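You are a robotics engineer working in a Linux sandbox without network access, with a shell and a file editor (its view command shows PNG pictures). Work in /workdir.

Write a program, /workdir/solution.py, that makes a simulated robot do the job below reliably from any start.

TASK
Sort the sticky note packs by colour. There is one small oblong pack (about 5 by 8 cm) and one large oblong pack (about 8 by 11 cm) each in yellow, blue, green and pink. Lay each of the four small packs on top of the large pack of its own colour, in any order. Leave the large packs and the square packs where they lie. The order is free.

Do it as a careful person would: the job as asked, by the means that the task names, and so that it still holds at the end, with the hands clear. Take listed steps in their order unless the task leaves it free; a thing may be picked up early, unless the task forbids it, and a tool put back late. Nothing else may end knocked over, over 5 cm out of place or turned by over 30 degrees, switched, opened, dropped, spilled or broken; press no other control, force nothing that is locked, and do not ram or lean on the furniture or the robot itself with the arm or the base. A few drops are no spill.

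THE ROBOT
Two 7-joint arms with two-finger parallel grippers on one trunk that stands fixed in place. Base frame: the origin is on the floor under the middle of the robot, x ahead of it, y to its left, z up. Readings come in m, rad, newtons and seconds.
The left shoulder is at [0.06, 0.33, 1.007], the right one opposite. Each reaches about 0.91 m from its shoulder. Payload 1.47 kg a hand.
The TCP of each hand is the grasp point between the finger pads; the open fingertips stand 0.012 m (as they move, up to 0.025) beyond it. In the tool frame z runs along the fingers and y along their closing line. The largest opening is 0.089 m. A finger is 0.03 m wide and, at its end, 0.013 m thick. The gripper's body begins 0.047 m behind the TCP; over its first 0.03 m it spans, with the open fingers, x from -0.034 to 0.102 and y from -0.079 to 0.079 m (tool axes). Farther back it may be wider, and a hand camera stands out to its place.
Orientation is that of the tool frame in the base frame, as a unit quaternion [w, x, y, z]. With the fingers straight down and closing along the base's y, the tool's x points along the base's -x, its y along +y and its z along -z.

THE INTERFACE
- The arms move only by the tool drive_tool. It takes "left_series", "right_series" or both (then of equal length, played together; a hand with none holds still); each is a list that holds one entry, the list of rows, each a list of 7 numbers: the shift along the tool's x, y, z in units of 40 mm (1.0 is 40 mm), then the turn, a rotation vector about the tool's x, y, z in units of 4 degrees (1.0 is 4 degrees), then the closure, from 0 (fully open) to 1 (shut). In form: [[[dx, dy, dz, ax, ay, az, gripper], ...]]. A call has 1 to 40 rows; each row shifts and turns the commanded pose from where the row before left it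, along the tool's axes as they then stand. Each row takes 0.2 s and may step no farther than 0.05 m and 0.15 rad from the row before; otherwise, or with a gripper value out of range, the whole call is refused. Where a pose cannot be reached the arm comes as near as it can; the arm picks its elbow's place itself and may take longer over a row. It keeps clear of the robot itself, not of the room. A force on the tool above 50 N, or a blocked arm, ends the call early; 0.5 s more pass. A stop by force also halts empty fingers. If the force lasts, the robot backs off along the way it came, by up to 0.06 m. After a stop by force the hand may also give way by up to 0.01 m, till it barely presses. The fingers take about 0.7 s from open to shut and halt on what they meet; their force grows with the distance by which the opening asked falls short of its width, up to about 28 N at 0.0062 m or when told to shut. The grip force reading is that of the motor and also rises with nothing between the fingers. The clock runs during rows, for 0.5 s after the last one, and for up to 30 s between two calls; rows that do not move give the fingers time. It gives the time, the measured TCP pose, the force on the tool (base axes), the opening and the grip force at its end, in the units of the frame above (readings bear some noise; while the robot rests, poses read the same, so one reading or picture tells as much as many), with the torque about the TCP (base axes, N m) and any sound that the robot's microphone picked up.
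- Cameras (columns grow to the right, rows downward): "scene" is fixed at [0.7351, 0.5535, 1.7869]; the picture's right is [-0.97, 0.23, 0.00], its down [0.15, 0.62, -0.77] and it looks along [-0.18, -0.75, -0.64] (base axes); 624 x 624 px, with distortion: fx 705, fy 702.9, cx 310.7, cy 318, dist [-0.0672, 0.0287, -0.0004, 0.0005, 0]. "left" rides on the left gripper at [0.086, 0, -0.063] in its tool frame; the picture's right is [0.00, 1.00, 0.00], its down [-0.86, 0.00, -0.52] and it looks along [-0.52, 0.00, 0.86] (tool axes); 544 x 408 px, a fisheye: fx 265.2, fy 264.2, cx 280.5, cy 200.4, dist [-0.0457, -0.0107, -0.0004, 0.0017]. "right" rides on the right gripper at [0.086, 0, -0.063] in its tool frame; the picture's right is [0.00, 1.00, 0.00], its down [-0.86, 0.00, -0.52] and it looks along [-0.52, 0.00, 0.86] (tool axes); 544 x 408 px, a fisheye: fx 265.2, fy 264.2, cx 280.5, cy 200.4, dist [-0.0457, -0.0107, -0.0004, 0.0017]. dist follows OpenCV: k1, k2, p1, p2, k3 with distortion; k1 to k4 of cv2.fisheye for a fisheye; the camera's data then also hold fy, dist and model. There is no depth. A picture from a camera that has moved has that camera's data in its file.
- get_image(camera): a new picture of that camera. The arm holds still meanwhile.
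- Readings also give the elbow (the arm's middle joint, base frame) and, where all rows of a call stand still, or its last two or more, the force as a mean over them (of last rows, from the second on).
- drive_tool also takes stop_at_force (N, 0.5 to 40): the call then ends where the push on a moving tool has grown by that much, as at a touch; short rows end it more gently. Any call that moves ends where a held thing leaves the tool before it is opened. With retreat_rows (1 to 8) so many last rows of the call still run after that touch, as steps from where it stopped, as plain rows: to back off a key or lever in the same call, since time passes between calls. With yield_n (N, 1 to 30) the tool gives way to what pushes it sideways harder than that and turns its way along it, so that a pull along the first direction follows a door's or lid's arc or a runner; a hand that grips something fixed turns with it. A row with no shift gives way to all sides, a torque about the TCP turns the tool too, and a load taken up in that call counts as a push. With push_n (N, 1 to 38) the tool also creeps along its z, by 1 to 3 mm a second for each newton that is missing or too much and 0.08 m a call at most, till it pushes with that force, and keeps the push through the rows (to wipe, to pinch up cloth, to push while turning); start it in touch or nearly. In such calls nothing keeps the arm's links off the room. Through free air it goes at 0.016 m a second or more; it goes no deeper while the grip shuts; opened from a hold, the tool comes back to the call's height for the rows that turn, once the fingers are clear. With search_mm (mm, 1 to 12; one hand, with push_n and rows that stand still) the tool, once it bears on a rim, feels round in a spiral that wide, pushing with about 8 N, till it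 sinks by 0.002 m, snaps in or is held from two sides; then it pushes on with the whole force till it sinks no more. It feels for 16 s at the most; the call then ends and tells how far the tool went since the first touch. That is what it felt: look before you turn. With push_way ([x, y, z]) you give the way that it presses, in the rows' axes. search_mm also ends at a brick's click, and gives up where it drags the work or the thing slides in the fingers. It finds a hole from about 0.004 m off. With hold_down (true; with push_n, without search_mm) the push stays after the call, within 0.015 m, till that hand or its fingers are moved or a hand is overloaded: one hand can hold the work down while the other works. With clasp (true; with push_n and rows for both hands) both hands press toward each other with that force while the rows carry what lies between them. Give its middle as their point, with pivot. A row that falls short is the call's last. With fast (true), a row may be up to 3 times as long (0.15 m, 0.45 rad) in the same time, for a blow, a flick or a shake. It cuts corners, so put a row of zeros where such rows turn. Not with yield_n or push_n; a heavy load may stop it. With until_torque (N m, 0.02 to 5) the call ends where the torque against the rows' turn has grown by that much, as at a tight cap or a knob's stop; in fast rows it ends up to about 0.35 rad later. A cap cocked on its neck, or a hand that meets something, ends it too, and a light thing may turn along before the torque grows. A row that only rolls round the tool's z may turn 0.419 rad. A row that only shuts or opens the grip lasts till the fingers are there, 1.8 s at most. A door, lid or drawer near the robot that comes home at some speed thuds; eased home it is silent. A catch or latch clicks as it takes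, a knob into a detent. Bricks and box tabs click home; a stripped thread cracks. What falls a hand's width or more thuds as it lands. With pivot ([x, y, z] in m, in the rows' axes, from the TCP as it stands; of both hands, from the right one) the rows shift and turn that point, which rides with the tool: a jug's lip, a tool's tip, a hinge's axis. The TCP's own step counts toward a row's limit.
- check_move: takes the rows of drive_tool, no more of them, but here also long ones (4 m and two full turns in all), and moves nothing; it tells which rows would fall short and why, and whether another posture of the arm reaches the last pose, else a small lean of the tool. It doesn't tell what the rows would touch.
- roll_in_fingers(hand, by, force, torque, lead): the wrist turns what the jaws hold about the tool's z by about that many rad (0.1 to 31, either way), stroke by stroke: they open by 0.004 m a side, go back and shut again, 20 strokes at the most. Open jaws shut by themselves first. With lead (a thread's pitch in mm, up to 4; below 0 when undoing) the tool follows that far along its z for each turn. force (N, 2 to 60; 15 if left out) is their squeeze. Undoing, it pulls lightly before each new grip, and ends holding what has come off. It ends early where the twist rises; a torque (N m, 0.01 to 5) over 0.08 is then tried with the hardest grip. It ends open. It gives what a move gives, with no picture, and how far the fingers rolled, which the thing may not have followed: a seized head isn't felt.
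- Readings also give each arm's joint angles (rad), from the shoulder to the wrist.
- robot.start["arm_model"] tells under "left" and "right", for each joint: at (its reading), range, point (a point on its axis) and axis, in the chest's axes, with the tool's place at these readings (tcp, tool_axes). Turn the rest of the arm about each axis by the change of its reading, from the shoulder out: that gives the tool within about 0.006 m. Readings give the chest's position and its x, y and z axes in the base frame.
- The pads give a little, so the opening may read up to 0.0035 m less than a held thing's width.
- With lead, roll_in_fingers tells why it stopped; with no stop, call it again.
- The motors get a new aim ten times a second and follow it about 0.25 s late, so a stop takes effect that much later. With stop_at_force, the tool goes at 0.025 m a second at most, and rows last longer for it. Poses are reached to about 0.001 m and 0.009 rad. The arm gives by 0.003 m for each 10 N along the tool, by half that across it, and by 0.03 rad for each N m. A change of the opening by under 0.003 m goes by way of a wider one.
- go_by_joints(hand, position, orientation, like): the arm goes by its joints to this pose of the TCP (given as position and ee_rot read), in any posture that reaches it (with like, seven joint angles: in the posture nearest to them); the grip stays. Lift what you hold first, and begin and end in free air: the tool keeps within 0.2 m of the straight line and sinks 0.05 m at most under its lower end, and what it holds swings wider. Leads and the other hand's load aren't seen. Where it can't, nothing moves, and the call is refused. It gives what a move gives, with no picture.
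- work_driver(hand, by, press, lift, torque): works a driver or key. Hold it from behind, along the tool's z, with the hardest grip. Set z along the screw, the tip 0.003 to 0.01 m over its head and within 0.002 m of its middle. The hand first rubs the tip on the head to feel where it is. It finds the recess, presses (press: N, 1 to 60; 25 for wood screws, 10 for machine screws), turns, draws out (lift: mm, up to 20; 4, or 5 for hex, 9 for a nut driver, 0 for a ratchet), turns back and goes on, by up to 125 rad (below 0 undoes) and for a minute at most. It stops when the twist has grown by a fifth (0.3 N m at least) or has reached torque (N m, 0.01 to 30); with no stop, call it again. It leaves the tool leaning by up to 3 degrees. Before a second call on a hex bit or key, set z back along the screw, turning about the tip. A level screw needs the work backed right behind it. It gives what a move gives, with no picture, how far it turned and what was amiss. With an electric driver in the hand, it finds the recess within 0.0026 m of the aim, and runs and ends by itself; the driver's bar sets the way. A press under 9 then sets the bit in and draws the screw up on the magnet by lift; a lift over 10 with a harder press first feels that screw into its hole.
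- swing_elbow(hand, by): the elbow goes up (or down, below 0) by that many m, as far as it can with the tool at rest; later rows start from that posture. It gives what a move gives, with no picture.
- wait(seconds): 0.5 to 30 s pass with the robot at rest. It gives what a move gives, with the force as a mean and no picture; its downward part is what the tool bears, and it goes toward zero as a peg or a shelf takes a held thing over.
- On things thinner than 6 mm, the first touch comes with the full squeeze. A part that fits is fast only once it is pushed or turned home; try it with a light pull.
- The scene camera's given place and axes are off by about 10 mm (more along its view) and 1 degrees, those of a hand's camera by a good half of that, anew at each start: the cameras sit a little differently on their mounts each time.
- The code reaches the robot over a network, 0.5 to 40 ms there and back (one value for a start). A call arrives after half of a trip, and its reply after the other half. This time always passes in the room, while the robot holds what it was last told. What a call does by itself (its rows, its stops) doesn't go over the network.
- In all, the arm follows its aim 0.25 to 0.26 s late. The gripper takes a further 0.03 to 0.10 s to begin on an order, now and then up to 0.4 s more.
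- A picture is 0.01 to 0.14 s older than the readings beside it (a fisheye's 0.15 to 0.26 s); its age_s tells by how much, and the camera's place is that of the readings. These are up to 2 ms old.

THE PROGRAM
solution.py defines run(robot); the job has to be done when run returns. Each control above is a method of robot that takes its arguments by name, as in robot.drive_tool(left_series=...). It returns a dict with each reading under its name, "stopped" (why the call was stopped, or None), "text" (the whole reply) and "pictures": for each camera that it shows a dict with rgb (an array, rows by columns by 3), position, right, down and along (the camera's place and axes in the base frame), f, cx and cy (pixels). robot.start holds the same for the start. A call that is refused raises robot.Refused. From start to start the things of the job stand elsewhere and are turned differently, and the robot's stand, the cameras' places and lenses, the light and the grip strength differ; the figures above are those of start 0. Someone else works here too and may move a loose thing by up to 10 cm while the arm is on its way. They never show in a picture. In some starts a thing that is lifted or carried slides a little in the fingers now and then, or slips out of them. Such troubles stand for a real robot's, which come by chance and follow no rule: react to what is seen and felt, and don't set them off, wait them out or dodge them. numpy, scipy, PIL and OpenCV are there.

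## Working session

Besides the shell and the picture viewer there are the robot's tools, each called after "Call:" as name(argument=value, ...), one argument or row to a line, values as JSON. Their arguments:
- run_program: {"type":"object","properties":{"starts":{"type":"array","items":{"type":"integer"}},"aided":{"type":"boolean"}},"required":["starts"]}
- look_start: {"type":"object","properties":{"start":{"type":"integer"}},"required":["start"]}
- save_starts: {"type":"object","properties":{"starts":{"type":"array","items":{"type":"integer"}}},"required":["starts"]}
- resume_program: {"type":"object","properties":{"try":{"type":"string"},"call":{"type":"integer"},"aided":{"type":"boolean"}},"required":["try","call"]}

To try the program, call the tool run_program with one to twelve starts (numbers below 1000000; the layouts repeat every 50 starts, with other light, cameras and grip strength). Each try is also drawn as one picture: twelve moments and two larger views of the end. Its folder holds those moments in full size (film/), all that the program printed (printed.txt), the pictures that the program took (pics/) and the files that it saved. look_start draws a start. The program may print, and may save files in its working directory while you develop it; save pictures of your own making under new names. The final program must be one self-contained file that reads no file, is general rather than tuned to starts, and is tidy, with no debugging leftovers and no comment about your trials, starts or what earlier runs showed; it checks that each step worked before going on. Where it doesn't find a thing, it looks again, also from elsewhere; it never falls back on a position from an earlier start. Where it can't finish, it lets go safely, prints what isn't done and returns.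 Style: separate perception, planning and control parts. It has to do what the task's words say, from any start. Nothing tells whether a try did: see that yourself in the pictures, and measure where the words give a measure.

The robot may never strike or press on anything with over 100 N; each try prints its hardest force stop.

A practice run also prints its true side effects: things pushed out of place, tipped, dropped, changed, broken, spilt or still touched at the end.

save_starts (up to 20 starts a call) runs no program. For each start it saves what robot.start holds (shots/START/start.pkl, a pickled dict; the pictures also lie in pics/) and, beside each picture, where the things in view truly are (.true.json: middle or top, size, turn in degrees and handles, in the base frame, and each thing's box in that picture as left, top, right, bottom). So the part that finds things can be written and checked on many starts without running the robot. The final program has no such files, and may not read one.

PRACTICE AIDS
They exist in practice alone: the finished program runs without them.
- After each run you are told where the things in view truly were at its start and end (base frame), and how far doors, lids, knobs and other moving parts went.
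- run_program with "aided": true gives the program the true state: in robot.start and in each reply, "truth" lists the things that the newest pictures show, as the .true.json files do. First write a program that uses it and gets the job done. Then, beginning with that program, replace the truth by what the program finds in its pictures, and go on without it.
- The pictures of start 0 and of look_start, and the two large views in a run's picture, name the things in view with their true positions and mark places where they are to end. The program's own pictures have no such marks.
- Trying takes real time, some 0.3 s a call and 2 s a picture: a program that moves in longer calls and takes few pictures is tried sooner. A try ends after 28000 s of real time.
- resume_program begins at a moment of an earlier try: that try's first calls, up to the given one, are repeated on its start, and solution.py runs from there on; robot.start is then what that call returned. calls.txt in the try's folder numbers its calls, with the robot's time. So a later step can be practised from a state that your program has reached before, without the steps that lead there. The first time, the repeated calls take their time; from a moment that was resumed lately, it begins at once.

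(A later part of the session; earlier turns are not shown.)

Call:
run_program(
  starts=[3,18,20,12],
  aided=true,
)

```text
start 3: the program ran to its end; ended at 928 s after 940 calls; force stops 0; side effects: none; picture: runs/011_start3/film.png
truly, at the start (base frame, m): small sticky note pack middle [0.385, 0.588, 0.925], turned 11.0 degrees; large sticky note pack middle [0.737, 0.393, 0.925], turned -84.0 degrees; small sticky note pack middle [0.749, 0.516, 0.933], turned -18.0 degrees; large sticky note pack middle [0.738, 0.272, 0.925], turned -86.0 degrees; small sticky note pack middle [0.743, 0.617, 0.925], turned -4.0 degrees; large sticky note pack middle [0.736, 0.138, 0.925], turned -93.0 degrees; small sticky note pack middle [0.243, 0.644, 0.925], turned 124.0 degrees; large sticky note pack middle [0.732, 0.019, 0.925], turned -94.0 degrees; square sticky note pack middle [0.438, 0.709, 0.925], turned -73.0 degrees; square sticky note pack middle [0.565, 0.149, 0.925], turned -94.0 degrees; square sticky note pack middle [0.419, 0.832, 0.925], turned -111.0 degrees; square sticky note pack middle [0.691, 0.55, 0.925], turned -105.0 degrees; face mask pouch middle [0.586, -0.188, 1.003], turned -94.0 degrees; square sticky note pack middle [0.635, 0.019, 0.925], turned -93.0 degrees; face mask pouch middle [0.637, -0.171, 0.998], turned -92.0 degrees; square sticky note pack middle [0.633, 0.267, 0.925], turned -81.0 degrees
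truly, at the end (base frame, m): small sticky note pack middle [0.742, 0.394, 0.935], turned 6.0 degrees; large sticky note pack middle [0.737, 0.394, 0.925], turned -84.0 degrees; small sticky note pack middle [0.741, 0.274, 0.935], turned 4.0 degrees; large sticky note pack middle [0.738, 0.272, 0.925], turned -86.0 degrees; small sticky note pack middle [0.735, 0.14, 0.935], turned -3.0 degrees; large sticky note pack middle [0.736, 0.138, 0.925], turned -93.0 degrees; large sticky note pack middle [0.732, 0.019, 0.925], turned -94.0 degrees; square sticky note pack middle [0.689, 0.548, 0.925], turned -102.0 degrees; square sticky note pack middle [0.633, 0.267, 0.925], turned -81.0 degrees; arm sleeve pack middle [0.586, -0.482, 1.035], turned -93.0 degrees; arm sleeve pack middle [0.61, -0.426, 1.016], turned -92.0 degrees; square sticky note pack middle [0.438, 0.709, 0.925], turned -73.0 degrees; arm sleeve pack middle [0.633, -0.436, 0.998], turned -96.0 degrees; rice wine bottle middle [0.545, 0.365, 0.731], turned -87.0 degrees; face mask pouch middle [0.592, -0.296, 1.001], turned -98.0 degrees; square sticky note pack middle [0.565, 0.149, 0.925], turned -94.0 degrees
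yellow no clear way to carry the pack
yellow no clear way to carry the pack
The left hand could not be drawn back: no clear way there
Not done: no small pack was seen on its large pack for yellow, blue, green, pink.
t=928s cpu=113s calls=940 views=97 h=0.9206

start 18: the program ran to its end; ended at 852 s after 781 calls; force stops 0; side effects: none; picture: runs/011_start18/film.png
truly, at the start (base frame, m): small sticky note pack middle [0.469, 0.588, 0.925], turned -118.0 degrees; large sticky note pack middle [0.737, 0.394, 0.925], turned -84.0 degrees; small sticky note pack middle [0.749, 0.516, 0.933], turned -18.0 degrees; large sticky note pack middle [0.738, 0.272, 0.925], turned -85.0 degrees; small sticky note pack middle [0.716, 0.648, 0.925], turned 178.0 degrees; large sticky note pack middle [0.736, 0.138, 0.925], turned -93.0 degrees; small sticky note pack middle [0.32, 0.676, 0.925], turned -85.0 degrees; large sticky note pack middle [0.732, 0.019, 0.925], turned -94.0 degrees; face mask pouch middle [0.586, -0.188, 1.003], turned -94.0 degrees; square sticky note pack middle [0.565, 0.149, 0.925], turned -94.0 degrees; square sticky note pack middle [0.635, 0.019, 0.925], turned -93.0 degrees; face mask pouch middle [0.637, -0.171, 0.998], turned -92.0 degrees; square sticky note pack middle [0.437, 0.709, 0.925], turned -73.0 degrees; face mask pouch middle [0.676, -0.178, 0.996], turned -93.0 degrees; face mask pouch middle [0.593, -0.296, 1.001], turned -98.0 degrees; square sticky note pack middle [0.633, 0.267, 0.925], turned -81.0 degrees
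truly, at the end (base frame, m): small sticky note pack middle [0.736, 0.392, 0.935], turned -174.0 degrees; large sticky note pack middle [0.737, 0.393, 0.925], turned -84.0 degrees; small sticky note pack middle [0.739, 0.278, 0.935], turned 4.0 degrees; large sticky note pack middle [0.738, 0.273, 0.925], turned -86.0 degrees; small sticky note pack middle [0.74, 0.141, 0.935], turned 177.0 degrees; large sticky note pack middle [0.736, 0.138, 0.925], turned -93.0 degrees; small sticky note pack middle [0.734, 0.019, 0.935], turned 166.0 degrees; large sticky note pack middle [0.733, 0.019, 0.925], turned -94.0 degrees; arm sleeve pack middle [0.586, -0.482, 1.035], turned -93.0 degrees; arm sleeve pack middle [0.61, -0.426, 1.016], turned -92.0 degrees; arm sleeve pack middle [0.633, -0.436, 0.998], turned -96.0 degrees; face mask pouch middle [0.593, -0.296, 1.001], turned -98.0 degrees; arm sleeve pack middle [0.667, -0.621, 1.045], turned -85.0 degrees; arm sleeve pack middle [0.666, -0.601, 1.024], turned -91.0 degrees; arm sleeve pack middle [0.662, -0.592, 1.002], turned -88.0 degrees; square sticky note pack middle [0.437, 0.709, 0.925], turned -73.0 degrees
Not done: no small pack was seen on its large pack for yellow, blue, green, pink.
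t=852s cpu=113s calls=781 views=102 h=0.9212

start 20: the program ran to its end; ended at 779 s after 792 calls; force stops 0; side effects: none; picture: runs/011_start20/film.png
truly, at the start (base frame, m): small sticky note pack middle [0.411, 0.58, 0.925], turned 41.0 degrees; large sticky note pack middle [0.637, 0.393, 0.925], turned -84.0 degrees; small sticky note pack middle [0.649, 0.516, 0.933], turned -18.0 degrees; large sticky note pack middle [0.638, 0.272, 0.925], turned -86.0 degrees; small sticky note pack middle [0.643, 0.617, 0.925], turned -4.0 degrees; large sticky note pack middle [0.636, 0.138, 0.925], turned -93.0 degrees; small sticky note pack middle [0.205, 0.688, 0.925], turned 72.0 degrees; large sticky note pack middle [0.632, 0.019, 0.925], turned -94.0 degrees; square sticky note pack middle [0.591, 0.55, 0.925], turned -105.0 degrees; face mask pouch middle [0.486, -0.188, 1.003], turned -94.0 degrees; square sticky note pack middle [0.533, 0.267, 0.925], turned -81.0 degrees; square sticky note pack middle [0.338, 0.709, 0.925], turned -73.0 degrees; face mask pouch middle [0.537, -0.171, 0.998], turned -92.0 degrees; square sticky note pack middle [0.465, 0.149, 0.925], turned -94.0 degrees; square sticky note pack middle [0.535, 0.019, 0.925], turned -93.0 degrees; face mask pouch middle [0.576, -0.178, 0.996], turned -93.0 degrees
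truly, at the end (base frame, m): small sticky note pack middle [0.56, 0.441, 0.931], turned -31.0 degrees; large sticky note pack middle [0.638, 0.394, 0.925], turned -84.0 degrees; small sticky note pack middle [0.64, 0.276, 0.935], turned 4.0 degrees; large sticky note pack middle [0.639, 0.272, 0.925], turned -85.0 degrees; small sticky note pack middle [0.635, 0.141, 0.935], turned -3.0 degrees; large sticky note pack middle [0.636, 0.138, 0.925], turned -93.0 degrees; small sticky note pack middle [0.635, 0.014, 0.935], turned -9.0 degrees; large sticky note pack middle [0.632, 0.019, 0.925], turned -94.0 degrees; square sticky note pack middle [0.533, 0.267, 0.925], turned -81.0 degrees; square sticky note pack middle [0.465, 0.15, 0.925], turned -94.0 degrees; arm sleeve pack middle [0.486, -0.482, 1.035], turned -93.0 degrees; arm sleeve pack middle [0.51, -0.426, 1.016], turned -92.0 degrees; square sticky note pack middle [0.588, 0.548, 0.925], turned -103.0 degrees; arm sleeve pack middle [0.533, -0.436, 0.998], turned -96.0 degrees; square sticky note pack middle [0.535, 0.018, 0.925], turned -93.0 degrees; arm sleeve pack middle [0.566, -0.621, 1.045], turned -85.0 degrees
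blue stopped (left hand): the arm was blocked (forearm on something outside); the commanded pose is now the measured one
blue stopped (left hand): the arm was blocked (forearm on something outside); the commanded pose is now the measured one
blue stopped (left hand): the arm was blocked (forearm on something outside); the commanded pose is now the measured one
blue stopped (left hand): the arm was blocked (forearm on something outside); the commanded pose is now the measured one
yellow no clear way to carry the pack
yellow no clear way to carry the pack
yellow stopped in row 4 (left hand): the arm was blocked (forearm on something outside); the commanded pose is now the measured one
yellow no clear way there
The left hand could not be drawn back: no clear way there
Not done: no small pack was seen on its large pack for yellow, blue, green, pink.
t=778s cpu=97s calls=792 views=81 h=0.9206

start 12: the program ran to its end; ended at 818 s after 779 calls; force stops 0; side effects: none; picture: runs/011_start12/film.png
truly, at the start (base frame, m): small sticky note pack middle [0.377, 0.595, 0.925], turned -52.0 degrees; large sticky note pack middle [0.637, 0.393, 0.925], turned -84.0 degrees; small sticky note pack middle [0.649, 0.516, 0.933], turned -18.0 degrees; large sticky note pack middle [0.638, 0.272, 0.925], turned -86.0 degrees; small sticky note pack middle [0.643, 0.617, 0.925], turned -4.0 degrees; large sticky note pack middle [0.636, 0.138, 0.925], turned -93.0 degrees; small sticky note pack middle [0.2, 0.727, 0.925], turned -6.0 degrees; large sticky note pack middle [0.632, 0.019, 0.925], turned -94.0 degrees; face mask pouch middle [0.486, -0.188, 1.003], turned -94.0 degrees; square sticky note pack middle [0.465, 0.149, 0.925], turned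 -94.0 degrees; square sticky note pack middle [0.535, 0.019, 0.925], turned -93.0 degrees; square sticky note pack middle [0.533, 0.267, 0.925], turned -81.0 degrees; face mask pouch middle [0.537, -0.171, 0.998], turned -92.0 degrees; square sticky note pack middle [0.591, 0.55, 0.925], turned -105.0 degrees; face mask pouch middle [0.576, -0.178, 0.996], turned -93.0 degrees; square sticky note pack middle [0.338, 0.709, 0.925], turned -73.0 degrees
truly, at the end (base frame, m): small sticky note pack middle [0.551, 0.397, 0.925], turned -175.0 degrees; large sticky note pack middle [0.637, 0.394, 0.925], turned -84.0 degrees; small sticky note pack middle [0.639, 0.276, 0.935], turned 4.0 degrees; large sticky note pack middle [0.638, 0.272, 0.925], turned -86.0 degrees; small sticky note pack middle [0.634, 0.141, 0.935], turned -3.0 degrees; large sticky note pack middle [0.636, 0.138, 0.925], turned -93.0 degrees; small sticky note pack middle [0.633, 0.014, 0.935], turned -14.0 degrees; large sticky note pack middle [0.632, 0.019, 0.925], turned -94.0 degrees; square sticky note pack middle [0.534, 0.269, 0.925], turned -81.0 degrees; square sticky note pack middle [0.465, 0.149, 0.925], turned -94.0 degrees; arm sleeve pack middle [0.486, -0.482, 1.035], turned -93.0 degrees; arm sleeve pack middle [0.51, -0.426, 1.016], turned -92.0 degrees; arm sleeve pack middle [0.533, -0.436, 0.998], turned -96.0 degrees; square sticky note pack middle [0.535, 0.019, 0.925], turned -93.0 degrees; arm sleeve pack middle [0.566, -0.621, 1.045], turned -85.0 degrees; arm sleeve pack middle [0.566, -0.601, 1.024], turned -91.0 degrees
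pink a pack is no longer where it was
pink a pack is no longer where it was
pink no clear way to carry the pack
The left hand could not be drawn back: no clear way there
Not done: no small pack was seen on its large pack for yellow, blue, green, pink.
t=818s cpu=106s calls=779 views=95 h=0.9201
```

```bash
cd /workdir && ls && wc -l src/*.py && cat src/a_head.py src/b_perception.py
```

```text
build.sh
colstat.py
common.py
devlib.py
ed.py
exp_drop.py
explib.py
hook.py
mont.py
pics
runs
shots
show.py
showz.py
solution.py
src
src_v1
start0
t_dbg.py
t_detect.py
t_elbow.py
t_ik.py
t_moves.py
t_plan.py
t_stand.py
tr.sh
view
   67 src/a_head.py
  428 src/b_perception.py
  242 src/c_world.py
  524 src/d_planning.py
  596 src/e_control.py
 1857 total
"""Lay each small sticky note pack on the large pack of its own colour.

Perception  finds the packs and the shelf in the pictures and keeps a map of them.
Planning    picks hands, grasps and paths that are in reach and clear of the room.
Control     moves the arms, checks every step and recovers from slips.

Lengths are in m and angles in rad, in the base frame, unless noted.
"""
import itertools
from contextlib import suppress
from dataclasses import dataclass, replace

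import cv2
import numpy as np
from scipy.optimize import least_squares, linprog
from scipy.spatial.transform import Rotation

HANDS = ("left", "right")
COLOURS = ("yellow", "blue", "green", "pink")
UP = np.array([0.0, 0.0, 1.0])
DEG = np.pi / 180

# The packs: length and width of the coloured top, thickness, and how far the wrapper stands out.
SIZES = {"small": (0.076, 0.051), "square": (0.076, 0.076), "large": (0.102, 0.076)}
THICKNESS = 0.010
WRAPPER = 0.002
BACKING = 0.007
NOMINAL_COUNTER_HEIGHT = 0.92

# The gripper, in the tool frame.
MAX_OPENING = 0.089
FINGER_HALF_WIDTH = 0.015
FINGER_THICKNESS = 0.013
GRIP_WIDTH = SIZES["small"][1] + 2 * WRAPPER


def wrap(angle, period=2 * np.pi):
    return (angle + period / 2) % period - period / 2


def direction(angle):
    return np.array([np.cos(angle), np.sin(angle)])


def bearing(vector):
    return np.arctan2(vector[..., 1], vector[..., 0])


def turned(heading, roll=0.0, pitch=0.0):
    """Axes turned about the vertical, then about their own x, then about their own y."""
    angles = np.array(np.broadcast_arrays(heading, roll, pitch), float)
    (ch, cr, cp), (sh, sr, sp) = np.cos(angles), np.sin(angles)
    axes = np.array([[ch * cp - sh * sr * sp, -sh * cr, ch * sp + sh * sr * cp],
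                     [sh * cp + ch * sr * sp, ch * cr, sh * sp - ch * sr * cp],
                     [-cr * sp, sr, cr * cp]])
    return axes.transpose(*range(2, axes.ndim), 0, 1)


def fingertip_reach(opening):
    """How far the fingertips stand beyond the TCP; they swing forward as they close."""
    link = 0.055
    sine = 0.645 - (MAX_OPENING - opening) / 2 / link
    return 0.0125 + link * (np.sqrt(1 - sine ** 2) - 0.764)


def box_points(xs, ys, zs):
    return np.array(list(itertools.product(xs, ys, zs)), float)


# ======================================================================================
# Perception
# ======================================================================================

OTHER, GLARE, UNSEEN = len(COLOURS), len(COLOURS) + 1, len(COLOURS) + 2
CORNER_SIGNS = np.array([[1, 1], [-1, 1], [-1, -1], [1, -1]], float)


@dataclass(eq=False)
class Pack:
    """A pack; its pose is the middle of its top face, then heading, roll and pitch."""
    colour: str
    kind: str
    pose: np.ndarray
    grain: float = np.inf       # size of a pixel on it in the picture that gave the pose
    dragged: float = 0.0        # how far other packs have been slid over it

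    @property
    def xy(self):
        return self.pose[:2]

    @property
    def heading(self):
        return self.pose[3]

    @property
    def axes(self):
        return turned(*self.pose[3:])

    @property
    def half(self):
        return np.array(SIZES[self.kind]) / 2

    def on_top(self, local):
        """Points of the top face's plane, given along the pack's length and width."""
        return self.pose[:3] + local @ self.axes[:, :2].T

    def corners(self, margin=0.0):
        return self.on_top(CORNER_SIGNS * (self.half + margin))

    def grid(self, inset=0.004, count=9):
        steps = np.linspace(-1, 1, count)
        return self.on_top(np.array(list(itertools.product(steps, steps))) * (self.half - inset))

    def local(self, points):
        """Points in the pack's own frame."""
        return (points - self.pose[:3]) @ self.axes

    def at(self, pose):
        return replace(self, pose=np.array(pose, float))

    def twin_of(self, other):
        """Whether both must be the same pack; only the square ones come more than once in a colour."""
        alike = (self.kind, self.colour) == (other.kind, other.colour)
        return alike and (self.kind != "square" or np.linalg.norm(self.xy - other.xy) < 0.06)

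    def clashes_with(self, other):
        """Whether both would take up the same room; only small packs ever lie on others."""
        return "small" not in (self.kind, other.kind) and len(self.overlap(other, -0.005)) > 0

    def overlap(self, other, margin=0.0):
        """Corners of the area that both packs cover, seen from above."""
        if np.linalg.norm(self.xy - other.xy) > 0.13 + 2 * margin:
            return np.zeros((0, 2))
        outlines = [np.float32(1000 * (p.corners(margin)[:, :2] - self.xy)) for p in (self, other)]
        area, polygon = cv2.intersectConvexConvex(*outlines)
        return polygon.reshape(-1, 2) / 1000 + self.xy if area > 1 else np.zeros((0, 2))


def label_pixels(rgb):
    """The pack colour, OTHER or GLARE, for each pixel of a white-balanced picture."""
    hue, saturation, value = cv2.split(cv2.cvtColor(cv2.GaussianBlur(rgb, (3, 3), 0.7), cv2.COLOR_RGB2HSV))
    chroma = saturation * value
    labels = np.full(hue.shape, OTHER, np.uint8)
    labels[value > 0.78] = GLARE
    rules = {
        "green": (hue > 62) & (hue < 150) & (saturation > 0.11) & (chroma > 0.06),
        "yellow": (hue > 38) & (hue < 70) & (saturation > 0.33 + np.clip(hue - 58, 0, None) / 80) & (chroma > 0.11),
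        "blue": (hue > 170) & (hue < 218) & (saturation > 0.17) & (chroma > 0.105),
        "pink": ((hue > 330) | (hue < 20)) & (saturation > 0.14) & (saturation < 0.56) & (chroma > 0.1),
    }
    for colour, rule in rules.items():
        labels[rule & (value > 0.22)] = COLOURS.index(colour)
    return labels


def white_balanced(rgb):
    """The picture with its colour cast taken out, judged by the greyish surfaces."""
    rgb = rgb.astype(np.float32) / 255
    pixels = cv2.blur(rgb, (5, 5))[::4, ::4].reshape(-1, 3)
    top, low = pixels.max(1), pixels.min(1)
    grey = pixels[(top > 0.15) & (top < 0.9) & (top - low < 0.35 * top)]
    if len(grey) < 100:
        return rgb
    cast = np.median(grey / grey.mean(1, keepdims=True), axis=0)
    gain = 1 + (1 / cast - 1) * np.clip((1 - rgb.min(2, keepdims=True)) / 0.15, 0, 1)
    return np.clip(rgb * gain, 0, 1).astype(np.float32)


@dataclass(eq=False)
class Mount:
    """How a camera truly sits, against its given place, and how far bright edges bloom (px)."""
    turn: tuple = (0.0, 0.0, 0.0)
    shift: tuple = (0.0, 0.0, 0.0)
    bloom: float = 0.0


class View:
    """One picture with its camera's geometry."""

    def __init__(self, picture, mount, tool=None, opening=None):
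        self.rgb = white_balanced(picture["rgb"])
        self.focal = np.array([picture["f"], picture.get("fy", picture["f"])], float)
        self.centre = np.array([picture["cx"], picture["cy"]], float)
        self.dist = np.array(picture.get("dist", np.zeros(5)), float)
        self.fisheye = picture.get("model") == "fisheye"
        self.given_place = np.array(picture["position"], float)
        u, _, vt = np.linalg.svd(np.array([picture["right"], picture["down"], picture["along"]]).T)
        self.given_axes = u @ vt
        self.set_mount(mount)
        self.labels = label_pixels(self.rgb)
        if self.fisheye:
            self._hide_lens_rim()
        if tool is not None:
            self._hide_gripper(*tool, opening)

    def set_mount(self, mount):
        self.mount = mount
        self.axes = self.given_axes @ Rotation.from_rotvec(mount.turn).as_matrix()
        self.place = self.given_place + self.given_axes @ mount.shift

    def _hide_lens_rim(self):
        rows, columns = np.indices(self.labels.shape)
        radius = np.hypot(columns - self.centre[0], rows - self.centre[1])
        self.labels[radius > 0.97 * self.focal[0]] = UNSEEN

    def _hide_gripper(self, position, axes, opening):
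        inner, tip = opening / 2, fingertip_reach(opening)
        parts = [box_points([-0.038, 0.038], [y, y + 0.02], [-0.06, -0.036]) for y in np.arange(-0.06, 0.05, 0.02)]
        for side in (-1, 1):
            parts.append(box_points([-0.016, 0.016], side * np.array([inner, inner + 0.015]), [-0.03, tip + 0.001]))
            parts.append(box_points([-0.02, 0.02], side * np.array([inner - 0.004, inner + 0.03]), [-0.045, tip - 0.03]))
            parts.append(box_points([-0.012, 0.012], side * np.array([inner, 0.09]), [-0.06, -0.025]))
        for part in parts:
            outline = cv2.convexHull(np.int32(self.project(position + part @ axes.T)))
            cv2.fillConvexPoly(self.labels, outline, UNSEEN)
            cv2.polylines(self.labels, [outline], True, UNSEEN, 3)

    def _distort(self, flat):
        k1, k2, p1, p2, k3 = self.dist
        x, y = flat[..., 0], flat[..., 1]
        r2 = x * x + y * y
        gain = 1 + r2 * (k1 + r2 * (k2 + r2 * k3))
        return np.stack([x * gain + 2 * p1 * x * y + p2 * (r2 + 2 * x * x),
                         y * gain + p1 * (r2 + 2 * y * y) + 2 * p2 * x * y], axis=-1)

    def _fisheye_gain(self, angle):
        return np.polyval([*self.dist[3::-1], 1.0], angle ** 2)

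    def project(self, points):
        seen = (points - self.place) @ self.axes
        if self.fisheye:
            radius = np.maximum(np.linalg.norm(seen[..., :2], axis=-1, keepdims=True), 1e-9)
            angle = np.minimum(np.arctan2(radius, seen[..., 2:]), 1.6)
            flat = seen[..., :2] / radius * angle * self._fisheye_gain(angle)
        else:
            flat = self._distort(np.clip(seen[..., :2] / np.maximum(seen[..., 2:], 1e-3), -1.5, 1.5))
        return flat * self.focal + self.centre

    def rays(self, pixels):
        """Unit rays through pixels, in the camera's own axes."""
        flat = (pixels - self.centre) / self.focal
        if self.fisheye:
            radius = np.maximum(np.linalg.norm(flat, axis=-1, keepdims=True), 1e-9)
            angle = radius
            for _ in range(10):
                angle = np.minimum(radius / self._fisheye_gain(angle), 1.6)
            return np.concatenate([flat / radius * np.sin(angle), np.cos(angle)], axis=-1)
        guess = flat
        for _ in range(10):
            guess = guess + flat - self._distort(guess)
        rays = np.concatenate([guess, np.ones_like(guess[..., :1])], axis=-1)
        return rays / np.linalg.norm(rays, axis=-1, keepdims=True)

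    def on_level(self, pixels, height):
        """Where the rays through pixels meet a level plane."""
        rays = self.rays(pixels) @ self.axes.T
        return self.place + rays * (height - self.place[2]) / np.minimum(rays[..., 2:], -0.02)

    def sample(self, points):
        """Colours and labels at points in space."""
        pixels = self.project(points).astype(np.float32)
        maps = pixels.reshape(-1, pixels.shape[-2], 2)
        colours = cv2.remap(self.rgb, maps, None, cv2.INTER_LINEAR, borderMode=cv2.BORDER_REPLICATE)
        labels = cv2.remap(self.labels, maps, None, cv2.INTER_NEAREST, borderValue=UNSEEN)
        return colours.reshape(points.shape), labels.reshape(points.shape[:-1])

    def grain(self, point):
        """Length that one pixel covers on a level surface at this point, the worse way."""
        offset = point - self.place
        return (offset @ offset) / max(-offset[2], 1e-3) / self.focal[0]


# ---- fitting a pack's pose to the edges of its top face ------------------------------

EDGE_SAMPLES = 10
# How far a fit may stray from its guess, for a pack that lies
FLAT = np.array([0.02, 0.02, 1e-4, 0.3, 1e-3, 1e-3])        # on the counter,
PROPPED = np.array([0.02, 0.02, 5e-4, 0.3, 0.015, 0.015])   # on known packs,
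LEVEL = np.array([0.05, 0.05, 0.008, 0.3, 0.012, 0.012])    # level at a doubtful height,
LEANING = np.array([0.02, 0.02, 0.003, 0.3, 0.07, 0.07])    # or on something unknown.


@dataclass
class Edges:
    """Points found on a pack's outline in one view."""
    view: View
    rays: np.ndarray        # in the camera's axes
    sides: np.ndarray       # the side that each ray belongs to
    visible: np.ndarray     # how many samples of each side were in sight

    def misfit(self, pack):
        """How far outside the pack's outline each point lies, in pixels."""
        corners = (pack.corners() - self.view.place) @ self.view.axes
        a, b = corners, corners[[1, 2, 3, 0]]
        normals = a[:, [1, 2, 0]] * b[:, [2, 0, 1]] - a[:, [2, 0, 1]] * b[:, [1, 2, 0]]
        normals /= np.sqrt((normals ** 2).sum(axis=1, keepdims=True))
        return np.sum(normals[self.sides] * self.rays, axis=1) * self.view.focal[0] - self.view.mount.bloom


def find_edges(view, pack, reach, covers=()):
    """Search across each side of the top face, from the inside, for the first clear change of colour."""
    grain = np.linalg.norm(pack.pose[:3] - view.place) / view.focal[0]
    step = grain / 2
    count = int(max(reach / step, 4)) + 4
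    across = np.arange(-count, count + 1) * step
    starts = CORNER_SIGNS * pack.half
    spans = np.roll(starts, -1, axis=0) - starts
    along = spans / np.linalg.norm(spans, axis=1, keepdims=True)
    outward = np.stack([along[:, 1], -along[:, 0]], axis=1)
    feet = starts[:, None] + np.linspace(0.08, 0.92, EDGE_SAMPLES)[None, :, None] * spans[:, None]
    lines = feet[:, :, None] + across[None, None, :, None] * outward[:, None, None]
    samples = [view.sample(pack.on_top(lines + shift * along[:, None, None])) for shift in (0, -0.0015, 0.0015)]
    colours, labels = np.mean([s[0] for s in samples], axis=0), samples[0][1]

    in_sight = (labels[:, :, count - 4:count + 5] != UNSEEN).all(axis=2)
    for cover in covers:
        in_sight &= ~hidden_by(view, cover, pack.on_top(feet))
    change = np.linalg.norm(colours[:, :, 2:] - colours[:, :, :-2], axis=3)
    change /= np.linalg.norm(colours[:, :, :count].mean(axis=2), axis=2)[..., None] + 0.05
    middle = change[:, :, 1:-1]
    peaks = (middle >= change[:, :, :-2]) & (middle > change[:, :, 2:])
    peaks &= middle > np.maximum(0.3 * middle.max(axis=2, keepdims=True), 0.018)
    inside = np.isin(labels, (COLOURS.index(pack.colour), GLARE))
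    peaks[:, :, :2] = False
    peaks[:, :, 2:] &= inside[:, :, :-6] & (labels[:, :, 6:] != UNSEEN)

    sides, spots = np.nonzero(in_sight & peaks.any(axis=2))
    first = peaks[sides, spots].argmax(axis=1)
    before, peak, after = (change[sides, spots, first + k] for k in range(3))
    offset = across[first + 2] + step * (before - after) / (2 * (before - 2 * peak + after) - 1e-9)
    points = pack.on_top(feet[sides, spots] + offset[:, None] * outward[sides])
    rays = (points - view.place) @ view.axes
    return Edges(view, rays / np.linalg.norm(rays, axis=1, keepdims=True), sides, in_sight.sum(axis=1))


def hidden_by(view, cover, points):
    """Which points the camera cannot see because another pack is in the way."""
    eye, targets = cover.local(view.place), cover.local(points)
    hidden = np.zeros(points.shape[:-1], bool)
    for level in (0.0, -THICKNESS):
        share = (eye[2] - level) / np.maximum(eye[2] - targets[..., 2], 1e-6)
        crossing = eye[:2] + share[..., None] * (targets[..., :2] - eye[:2])
        hidden |= (share < 1.02) & (np.abs(crossing) < cover.half + 0.004).all(axis=-1)
    return hidden


class Fit:
    """A pack's pose together with the evidence for it."""

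    def __init__(self, pack, edges):
        self.pack, self.edges = pack, edges
        pixel = np.linalg.norm(pack.pose[:3] - edges.view.place) / edges.view.focal[0]
        misfit = np.abs(edges.misfit(pack)) / np.hypot(1.1, 0.001 / pixel)
        support = np.bincount(edges.sides[misfit < 1], minlength=4)
        self.score = np.clip(1 - misfit ** 2, 0, None).sum() / max(edges.visible.sum(), 1)
        self.agreement = support.sum() / max(edges.visible.sum(), 1)
        # Firm: enough of the outline shows to fix the pose of a pack of known size.
        self.firm = self.agreement > 0.6 and (support >= 3).sum() >= 3 and support.sum() >= 18
        # Complete: all four sides show, so the size is beyond doubt too.
        self.complete = self.agreement > 0.7 and support.min() >= 3


def fit_pack(view, guess, leeway, covers=(), reaches=(0.006, 0.003, 0.0015)):
    """Move a guessed pack until its outline lies on the edges in the picture."""
    pack = guess
    for reach in reaches:
        edges = find_edges(view, pack, reach, covers)
        if len(edges.sides) < 8:
            break
        tolerance = max(0.5, 0.25 * reach / view.grain(pack.pose[:3]))

        def residuals(stray):
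            misfit = edges.misfit(guess.at(guess.pose + stray * leeway)) / tolerance
            return np.r_[np.sign(misfit) * np.sqrt(np.log1p(misfit ** 2)), stray]

        stray = least_squares(residuals, (pack.pose - guess.pose) / leeway, method="lm", max_nfev=100,
                              xtol=1e-4, ftol=1e-4).x
        pack = guess.at(guess.pose + stray * leeway)
    pack = replace(pack, grain=view.grain(pack.pose[:3]))
    return Fit(pack, edges)


# ---- searching for packs -------------------------------------------------------------

CELL = 0.0015


def level_grid(centre, height, half, cell, heading=0.0):
    steps = np.arange(-round(half / cell), round(half / cell) + 1) * cell
    u, v = np.meshgrid(steps, steps)
    axes = turned(heading)
    return np.r_[centre[:2], height] + u[..., None] * axes[:, 0] + v[..., None] * axes[:, 1]


class Patch:
    """A part of a view, redrawn as seen from straight above, for finding rectangles of one colour."""

    def __init__(self, view, colour, centre, height, half):
        self.colour = colour
        self.points = level_grid(centre, height, half, CELL)
        self.rgb, self.labels = view.sample(self.points)
        self.own = self.labels == COLOURS.index(colour)
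        self.free = self.own.copy()                         # not yet put down to any pack
        self.fresh_edges = np.ones(self.own.shape, bool)    # not on the outline of a known pack
        self.view = view
        self.span = int(np.clip(round(view.grain(np.r_[centre[:2], height]) / CELL), 1, 3))

    def explain(self, pack):
        """Put down to a known pack the area that it covers in the picture."""
        top = pack.corners()
        outlines = []
        for corners in (top, np.r_[top, top - THICKNESS * pack.axes[:, 2]]):
            rays = corners - self.view.place
            spots = self.view.place + rays * (self.points[0, 0, 2] - self.view.place[2]) / rays[:, 2:]
            outlines.append(cv2.convexHull(np.int32(np.round((spots - self.points[0, 0])[:, :2] / CELL))))
        mask = np.zeros(self.own.shape, np.uint8)
        cv2.fillConvexPoly(mask, outlines[1], 1)
        cv2.polylines(mask, outlines[1:], True, 1, 2 * self.span + 1)
        self.free &= mask == 0
        cv2.fillConvexPoly(mask, outlines[0], 0)
        cv2.polylines(mask, outlines, True, 1, 2 * self.span + 1)
        self.fresh_edges &= mask == 0

    def free_area(self):
        return cv2.erode(self.free.astype(np.uint8), np.ones((3, 3), np.uint8)).sum() * CELL ** 2

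    def best_rectangle(self, kinds):
        """The pack whose outline best lies on edges and whose inside takes up most of the free colour."""
        size = self.own.shape[0]
        worth = np.select([self.own, self.labels == OTHER], [0.0, -1.5], -0.15)
        free_cells = np.clip(self.free.sum(), *(np.prod(SIZES[kind]) / CELL ** 2 for kind in ("small", "large")))
        layers = np.dstack([worth, self.fresh_edges, self.labels != UNSEEN, self.free]).astype(np.float32)
        brightness = np.linalg.norm(np.median(self.rgb[self.own], axis=0))
        best_score, best = 0.1, None
        for heading in np.arange(0, 90, 4) * DEG:
            warp = cv2.getRotationMatrix2D(((size - 1) / 2,) * 2, heading / DEG, 1)
            rgb = cv2.warpAffine(self.rgb, warp, (size, size), borderMode=cv2.BORDER_REPLICATE)
            worth, fresh, seen, free = cv2.split(cv2.warpAffine(layers, warp, (size, size), borderValue=(-1, 0, 0, 0)))
            edges = []
            for axis in (1, 0):
                step = np.roll(rgb, self.span, axis) - np.roll(rgb, -self.span, axis)
                contrast = np.sqrt(np.einsum("ijk,ijk->ij", step, step)) / brightness
                edges.append(np.where(seen > 0.99, contrast / (contrast + 0.12) * (0.4 + 0.6 * fresh), 0.3))
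            for kind, crosswise in itertools.product(kinds, (0, 1)):
                dx, dy = np.roll(np.round(np.array(SIZES[kind]) / 2 / CELL).astype(int), crosswise)
                upright = cv2.blur(edges[0].astype(np.float32), (1, 2 * dy - 3))
                level = cv2.blur(edges[1].astype(np.float32), (2 * dx - 3, 1))
                score = (np.roll(upright, dx, 1) + np.roll(upright, -dx, 1)
                         + np.roll(level, dy, 0) + np.roll(level, -dy, 0)) / 4
                score += cv2.blur(worth + free * np.float32(2.4 * dx * dy / free_cells), (2 * dx - 3, 2 * dy - 3))
                score = score[dy:size - dy, dx:size - dx]
                row, column = np.unravel_index(score.argmax(), score.shape)
                if score[row, column] > best_score:
                    offset = (np.array([column + dx, row + dy, 0]) - [(size - 1) / 2, (size - 1) / 2, 0]) * CELL
                    middle = self.points[size // 2, size // 2] + turned(heading) @ offset
                    pose = np.r_[middle, heading + crosswise * np.pi / 2, 0, 0]
                    best_score, best = score[row, column], Pack(self.colour, kind, pose)
        return best


def colour_blobs(view, height, max_grain):
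    """Colour, middle and half size of each patch of pack colour that could lie on the counter."""
    for index, colour in enumerate(COLOURS):
        mask = cv2.morphologyEx(np.uint8(view.labels == index), cv2.MORPH_OPEN, np.ones((3, 3), np.uint8))
        for outline in cv2.findContours(mask, cv2.RETR_EXTERNAL, cv2.CHAIN_APPROX_NONE)[0]:
            spots = view.on_level(outline[:, 0].astype(float), height)
            low, high = spots.min(axis=0), spots.max(axis=0)
            middle, half = (low + high) / 2, (high - low).max() / 2
            area = cv2.contourArea(np.float32(spots[:, :2]))
            if area > 5e-4 and half < 0.16 and view.grain(middle) < max_grain:
                yield colour, middle, half


def detect_packs(view, height, known=(), max_grain=0.006):
    """Fits of the packs in a view that the known ones do not account for."""
    found = []
    for colour, middle, half in colour_blobs(view, height, max_grain):
        patch = Patch(view, colour, middle, height, max(half + 0.03, 0.085))
        patch.free &= (np.abs(patch.points - middle)[..., :2] < half + 0.01).all(axis=2)
        for pack in [*known, *(fit.pack for fit in found)]:
            if np.linalg.norm(pack.xy - middle[:2]) < 0.3:
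                patch.explain(pack)
        while patch.free_area() > 4e-4:
            area, guess = patch.free_area(), patch.best_rectangle(SIZES)
            if guess is None:
                break
            fits = (fit_pack(view, guess, leeway) for leeway in ([LEVEL, LEANING] if guess.kind == "small" else [LEVEL]))
            fit = next((fit for fit in fits if fit.complete), None)
            if fit is None:
                break
            patch.explain(fit.pack)
            if patch.free_area() > area - 3e-4:
                break
            found.append(fit)
    return found
```

```bash
cd /workdir && cat src/c_world.py
```

```text
def merge_sightings(packs):
    """One pack for each thing seen; where sightings disagree, the sharpest one counts."""
    merged = []
    for pack in sorted(packs, key=lambda p: p.grain):
        rivals = [p for p in merged if p.colour == pack.colour]
        if not any(np.linalg.norm(p.xy - pack.xy) < 0.06 or p.kind == pack.kind != "square" for p in rivals):
            merged.append(pack)
    return merged


def calibrate(views, height, height_doubt):
    """The mount of a hand camera and the counter's height, from several views of the same flat packs."""
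    sightings = [[fit.pack for fit in detect_packs(view, height + THICKNESS, max_grain=0.003)] for view in views]
    seen = merge_sightings(itertools.chain(*sightings))
    marks = [p for p in seen if not any(len(p.overlap(q, WRAPPER)) for q in seen if q is not p)]
    tracks = []
    for mark in marks:
        track = []
        for view, packs in zip(views, sightings):
            for pack in packs:
                if (pack.colour, pack.kind) == (mark.colour, mark.kind) and np.linalg.norm(pack.xy - mark.xy) < 0.04:
                    quarter_turns = round((mark.heading - pack.heading) / (np.pi / 2))
                    level = np.r_[pack.pose[:3], pack.heading + quarter_turns * np.pi / 2, 0, 0]
                    track.append(fit_pack(view, pack.at(level), LEVEL).edges)
        if len(track) >= 2:
            tracks.append((mark, track))
    if len(tracks) < 2:
        return None
    doubt = np.r_[[0.012] * 3, [0.005] * 3, 0.3, height_doubt]

    def unpack(x):
        mount, level = Mount(*np.split(x[:6] * doubt[:6], 2), x[6] * doubt[6]), height + x[7] * doubt[7]
        for view in views:
            view.set_mount(mount)
        poses = [[*(mark.xy + 0.01 * stray[:2]), level + THICKNESS, mark.heading + 0.1 * stray[2], 0, 0]
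                 for (mark, _), stray in zip(tracks, x[8:].reshape(-1, 3))]
        return mount, level, poses

    def residuals(x):
        packs = [mark.at(pose) for (mark, _), pose in zip(tracks, unpack(x)[2])]
        return np.concatenate([0.6 * x[:8]] + [edges.misfit(pack) for pack, (_, track) in zip(packs, tracks)
                                               for edges in track])

    x = np.zeros(8 + 3 * len(tracks))
    for loss, scale in (("soft_l1", 1.0), ("cauchy", 0.6)):
        x = least_squares(residuals, x, loss=loss, f_scale=scale, max_nfev=30, ftol=1e-5).x
    if np.median(np.abs(residuals(x))) > 0.6:
        return None
    return unpack(x)[:2]


class Shelf:
    """The fixtures round the packs, placed by the row of large packs that lies along the back panel.

    'Along' counts from the raised neighbouring shelf at the row's end, 'depth' from the back panel.
    """
    SAFE_DEPTH = 0.24       # a pack whose middle is within this depth lies well on the shelf
    FRONT = 0.33            # nothing of the shelving stands out farther than this
    STEP_HEIGHT = 0.052     # the neighbouring shelf,
    GOODS = (0.03, 0.125)   # how far back on it its goods begin, and their height
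    DISPLAY_HEIGHT = 0.30   # what stands on the shelf beyond the packs

    def __init__(self, packs, doubt):
        self.doubt = doubt
        row = np.array([p.xy for p in packs if p.kind == "large"])
        along = self._line_through(row)
        middle = row.mean(axis=0)
        if sum((p.xy - middle) @ along for p in packs if p.kind != "large") < 0:
            along = -along
        inward = np.array([along[1], -along[0]])
        self.along_axis, self.inward = along, inward * np.sign(inward @ middle)
        corners = np.concatenate([p.corners(WRAPPER)[:, :2] for p in packs])
        self.panel = (corners @ self.inward).max()
        self.start = (corners @ along).min() - 0.008
        self.length = max(self.along(corners).max(), *(self.along(p.xy) + 0.25 for p in packs if p.kind != "square"))
        outside = np.array([p.xy for p in packs if self.depth(p.xy) > self.SAFE_DEPTH + 0.02]).reshape(-1, 2)
        self.table_start = self.along(outside).min(initial=self.length)
        self.table_depth = self.depth(outside).max(initial=self.SAFE_DEPTH)

    @staticmethod
    def _line_through(points):
        """Direction of a row in which one pack may be out of line."""
        groups = [np.array(g) for g in itertools.combinations(points, min(3, len(points)))]
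        fits = [np.linalg.svd(g - g.mean(axis=0))[1:] for g in groups]
        return min(fits, key=lambda fit: (fit[0][1] + 0.003) / fit[0][0])[1][0]

    @property
    def facing(self):
        return bearing(self.inward)

    def along(self, points):
        return points[..., :2] @ self.along_axis - self.start

    def depth(self, points):
        return self.panel - points[..., :2] @ self.inward

    def point(self, along, depth):
        return (self.start + along) * self.along_axis + (self.panel - depth) * self.inward

    def carries(self, points):
        """Whether a pack let go here would land on the shelf or on the table that joins it."""
        along, depth = self.along(points), self.depth(points)
        on_table = (along > self.table_start - 0.005) & (depth < self.table_depth + 0.02)
        return (along > 0) & (along < self.length) & ((depth < self.SAFE_DEPTH) | on_table)

    def clearance(self, points, counter):
        """Distance of points from the back panel and from what stands at both ends of the shelf."""
        along, depth, height = self.along(points), self.depth(points), points[..., 2] - counter
        front = depth - self.FRONT
        step = np.maximum(along, height - self.STEP_HEIGHT)
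        goods = np.maximum(along + self.GOODS[0], height - self.GOODS[1])
        display = np.maximum(self.length - along, height - self.DISPLAY_HEIGHT)
        return np.minimum(depth, np.maximum(front, np.minimum.reduce([step, goods, display]))) - self.doubt


class World:
    """The map: the counter's height, the shelf and the packs as last seen."""
    SHARP = 0.0026          # coarser views than this change nothing in the map

    def __init__(self):
        self.height = NOMINAL_COUNTER_HEIGHT
        self.shelf = None
        self.packs = []

    def find(self, kind, colour):
        return next((p for p in self.packs if (p.kind, p.colour) == (kind, colour)), None)

    def others(self, pack):
        return [p for p in self.packs if p is not pack]

    def above(self, pack, among=None):
        """The packs that lie on this one."""
        among = self.others(pack) if among is None else among
        return [p for p in among if p.pose[2] > pack.pose[2] + 0.002 and len(p.overlap(pack))]

    def resting(self, pack, among, margin=WRAPPER):
        """The pack as it would settle at its place, on the counter and on the packs under it."""
        props = [np.c_[pack.corners(WRAPPER)[:, :2], np.full(4, self.height)]]
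        for other in among if pack.kind == "small" else []:
            spots = pack.overlap(other, margin)
            normal = other.axes[:, 2]
            props.append(np.c_[spots, other.pose[2] - (spots - other.xy) @ normal[:2] / normal[2]])
        props = np.concatenate(props)
        if len(props) == 4:
            return pack.at([*pack.xy, self.height + THICKNESS, pack.heading, 0, 0])
        spots = (props[:, :2] - pack.xy) @ turned(pack.heading)[:2, :2]
        floor, slope_x, slope_y = linprog([1, 0, 0], -np.c_[np.ones(len(spots)), spots], -props[:, 2],
                                          bounds=(None, None)).x
        return pack.at([*pack.xy, floor + THICKNESS, pack.heading, np.arctan(slope_y), -np.arctan(slope_x)])

    def refit(self, view, pack, among, held=()):
        """Fit a pack near its known place, allowing for what it lies on and what lies on it."""
        near = [p for p in among if np.linalg.norm(p.xy - pack.xy) < 0.15]
        covers = [p for p in near if p.kind == "small" and p.pose[2] > pack.pose[2] + 0.002]
        under = [p for p in near if p not in covers and len(p.overlap(pack, BACKING))]
        covers += held
        if pack.kind != "small":
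            return fit_pack(view, self.resting(pack, []), FLAT, covers)
        fits = []
        for margin in (WRAPPER, 0.0, 0.004):        # the packs' true outlines are known only roughly
            guess = self.resting(fits[0].pack if fits and fits[0].firm else pack, under, margin)
            if all(np.abs(guess.pose - fit.pack.pose)[4:].max() > 0.035 for fit in fits):
                fits.append(fit_pack(view, guess, PROPPED if guess.pose[2] > self.height + 1.1 * THICKNESS else FLAT, covers))
        best = max(fits, key=lambda fit: fit.score)
        if not best.firm:
            free = fit_pack(view, pack, LEANING, covers)
            best = free if free.complete else best
        return best

    def presence(self, view, pack, among, held=()):
        """The share of a pack's top that is in sight, and the share of that which shows its colour."""
        points = pack.grid()
        labels = view.sample(points)[1]
        in_sight = labels != UNSEEN
        for cover in [*self.above(pack, among), *held]:
            in_sight &= ~hidden_by(view, cover, points)
        labels = labels[in_sight]
        own = np.isin(labels, (COLOURS.index(pack.colour), GLARE))
        stranger = (labels < OTHER) & ~own & (pack.kind != "small")
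        return in_sight.mean(), (own.sum() + stranger.sum()) / max(len(labels), 1) * own.any()

    def update(self, view, held=()):
        """Bring the map up to date with a view; returns the packs that it confirms."""
        confirmed, doubtful = [], []
        for pack in sorted(self.packs, key=lambda p: -p.pose[2]):
            others = self.others(pack)
            in_sight, coloured = self.presence(view, pack, others, held)
            if view.grain(pack.pose[:3]) > self.SHARP or in_sight < 0.3:
                continue
            fit = self.refit(view, pack, others, held)
            if fit.firm and self.presence(view, fit.pack, others, held)[1] > 0.85:
                moved = np.linalg.norm(fit.pack.corners() - pack.corners(), axis=1).max() > 0.004
                if fit.pack.grain < (2.5 if moved else 1.3) * pack.grain:
                    pack.pose, pack.grain = fit.pack.pose, fit.pack.grain
                confirmed.append(pack)
            elif coloured < 0.8:
                self.packs.remove(pack)
            elif in_sight > 0.7:
                doubtful.append(pack)
        certain = [p for p in self.packs if p not in doubtful]
        for fit in detect_packs(view, self.height + THICKNESS, [*certain, *held], self.SHARP):
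            former = [p for p in doubtful if p.twin_of(fit.pack)]
            rest = [p for p in self.packs if p not in former]
            pack = self.refit(view, fit.pack, rest, held).pack
            if self.holds(pack) and not any(pack.twin_of(p) or pack.clashes_with(p) for p in [*rest, *held]):
                self.packs = rest + [pack]
                confirmed.append(pack)
        return confirmed

    def holds(self, pack):
        """Whether a pack could lie at this place at all."""
        shelf = self.shelf
        return shelf.depth(pack.xy) > -shelf.doubt and shelf.along(pack.xy) > -shelf.doubt

    def recover(self, view, colour, near):
        """Find a small pack that lies partly or wholly on other packs, even on its own colour."""
        fits = []
        for lift in (0.003, 0.010):
            patch = Patch(view, colour, near, self.height + THICKNESS + lift, 0.16)
            if patch.own.sum() * CELL ** 2 < 0.002:
                continue
            for pack in self.packs:
                if np.linalg.norm(pack.xy - near[:2]) < 0.25:
                    patch.explain(pack)
            guess = patch.best_rectangle(["small"])
            if guess is not None:
                fits.append(self.refit(view, self.resting(guess, self.packs), self.packs))
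        fits = [fit for fit in fits if fit.complete and self.holds(fit.pack)
                and self.presence(view, fit.pack, self.packs)[1] > 0.85]
        if fits:
            self.packs.append(max(fits, key=lambda fit: fit.agreement).pack)
        return bool(fits)

    def stack_error(self, colour):
        """How far the small pack's middle is from the large one's; infinite unless it lies flat on it."""
        small, large = self.find("small", colour), self.find("large", colour)
        if small is None or large is None:
            return np.inf
        flat = abs(small.pose[2] - large.pose[2] - THICKNESS) < 0.005 and small.axes[2, 2] > np.cos(7 * DEG)
        return np.linalg.norm(small.xy - large.xy) if flat else np.inf
```

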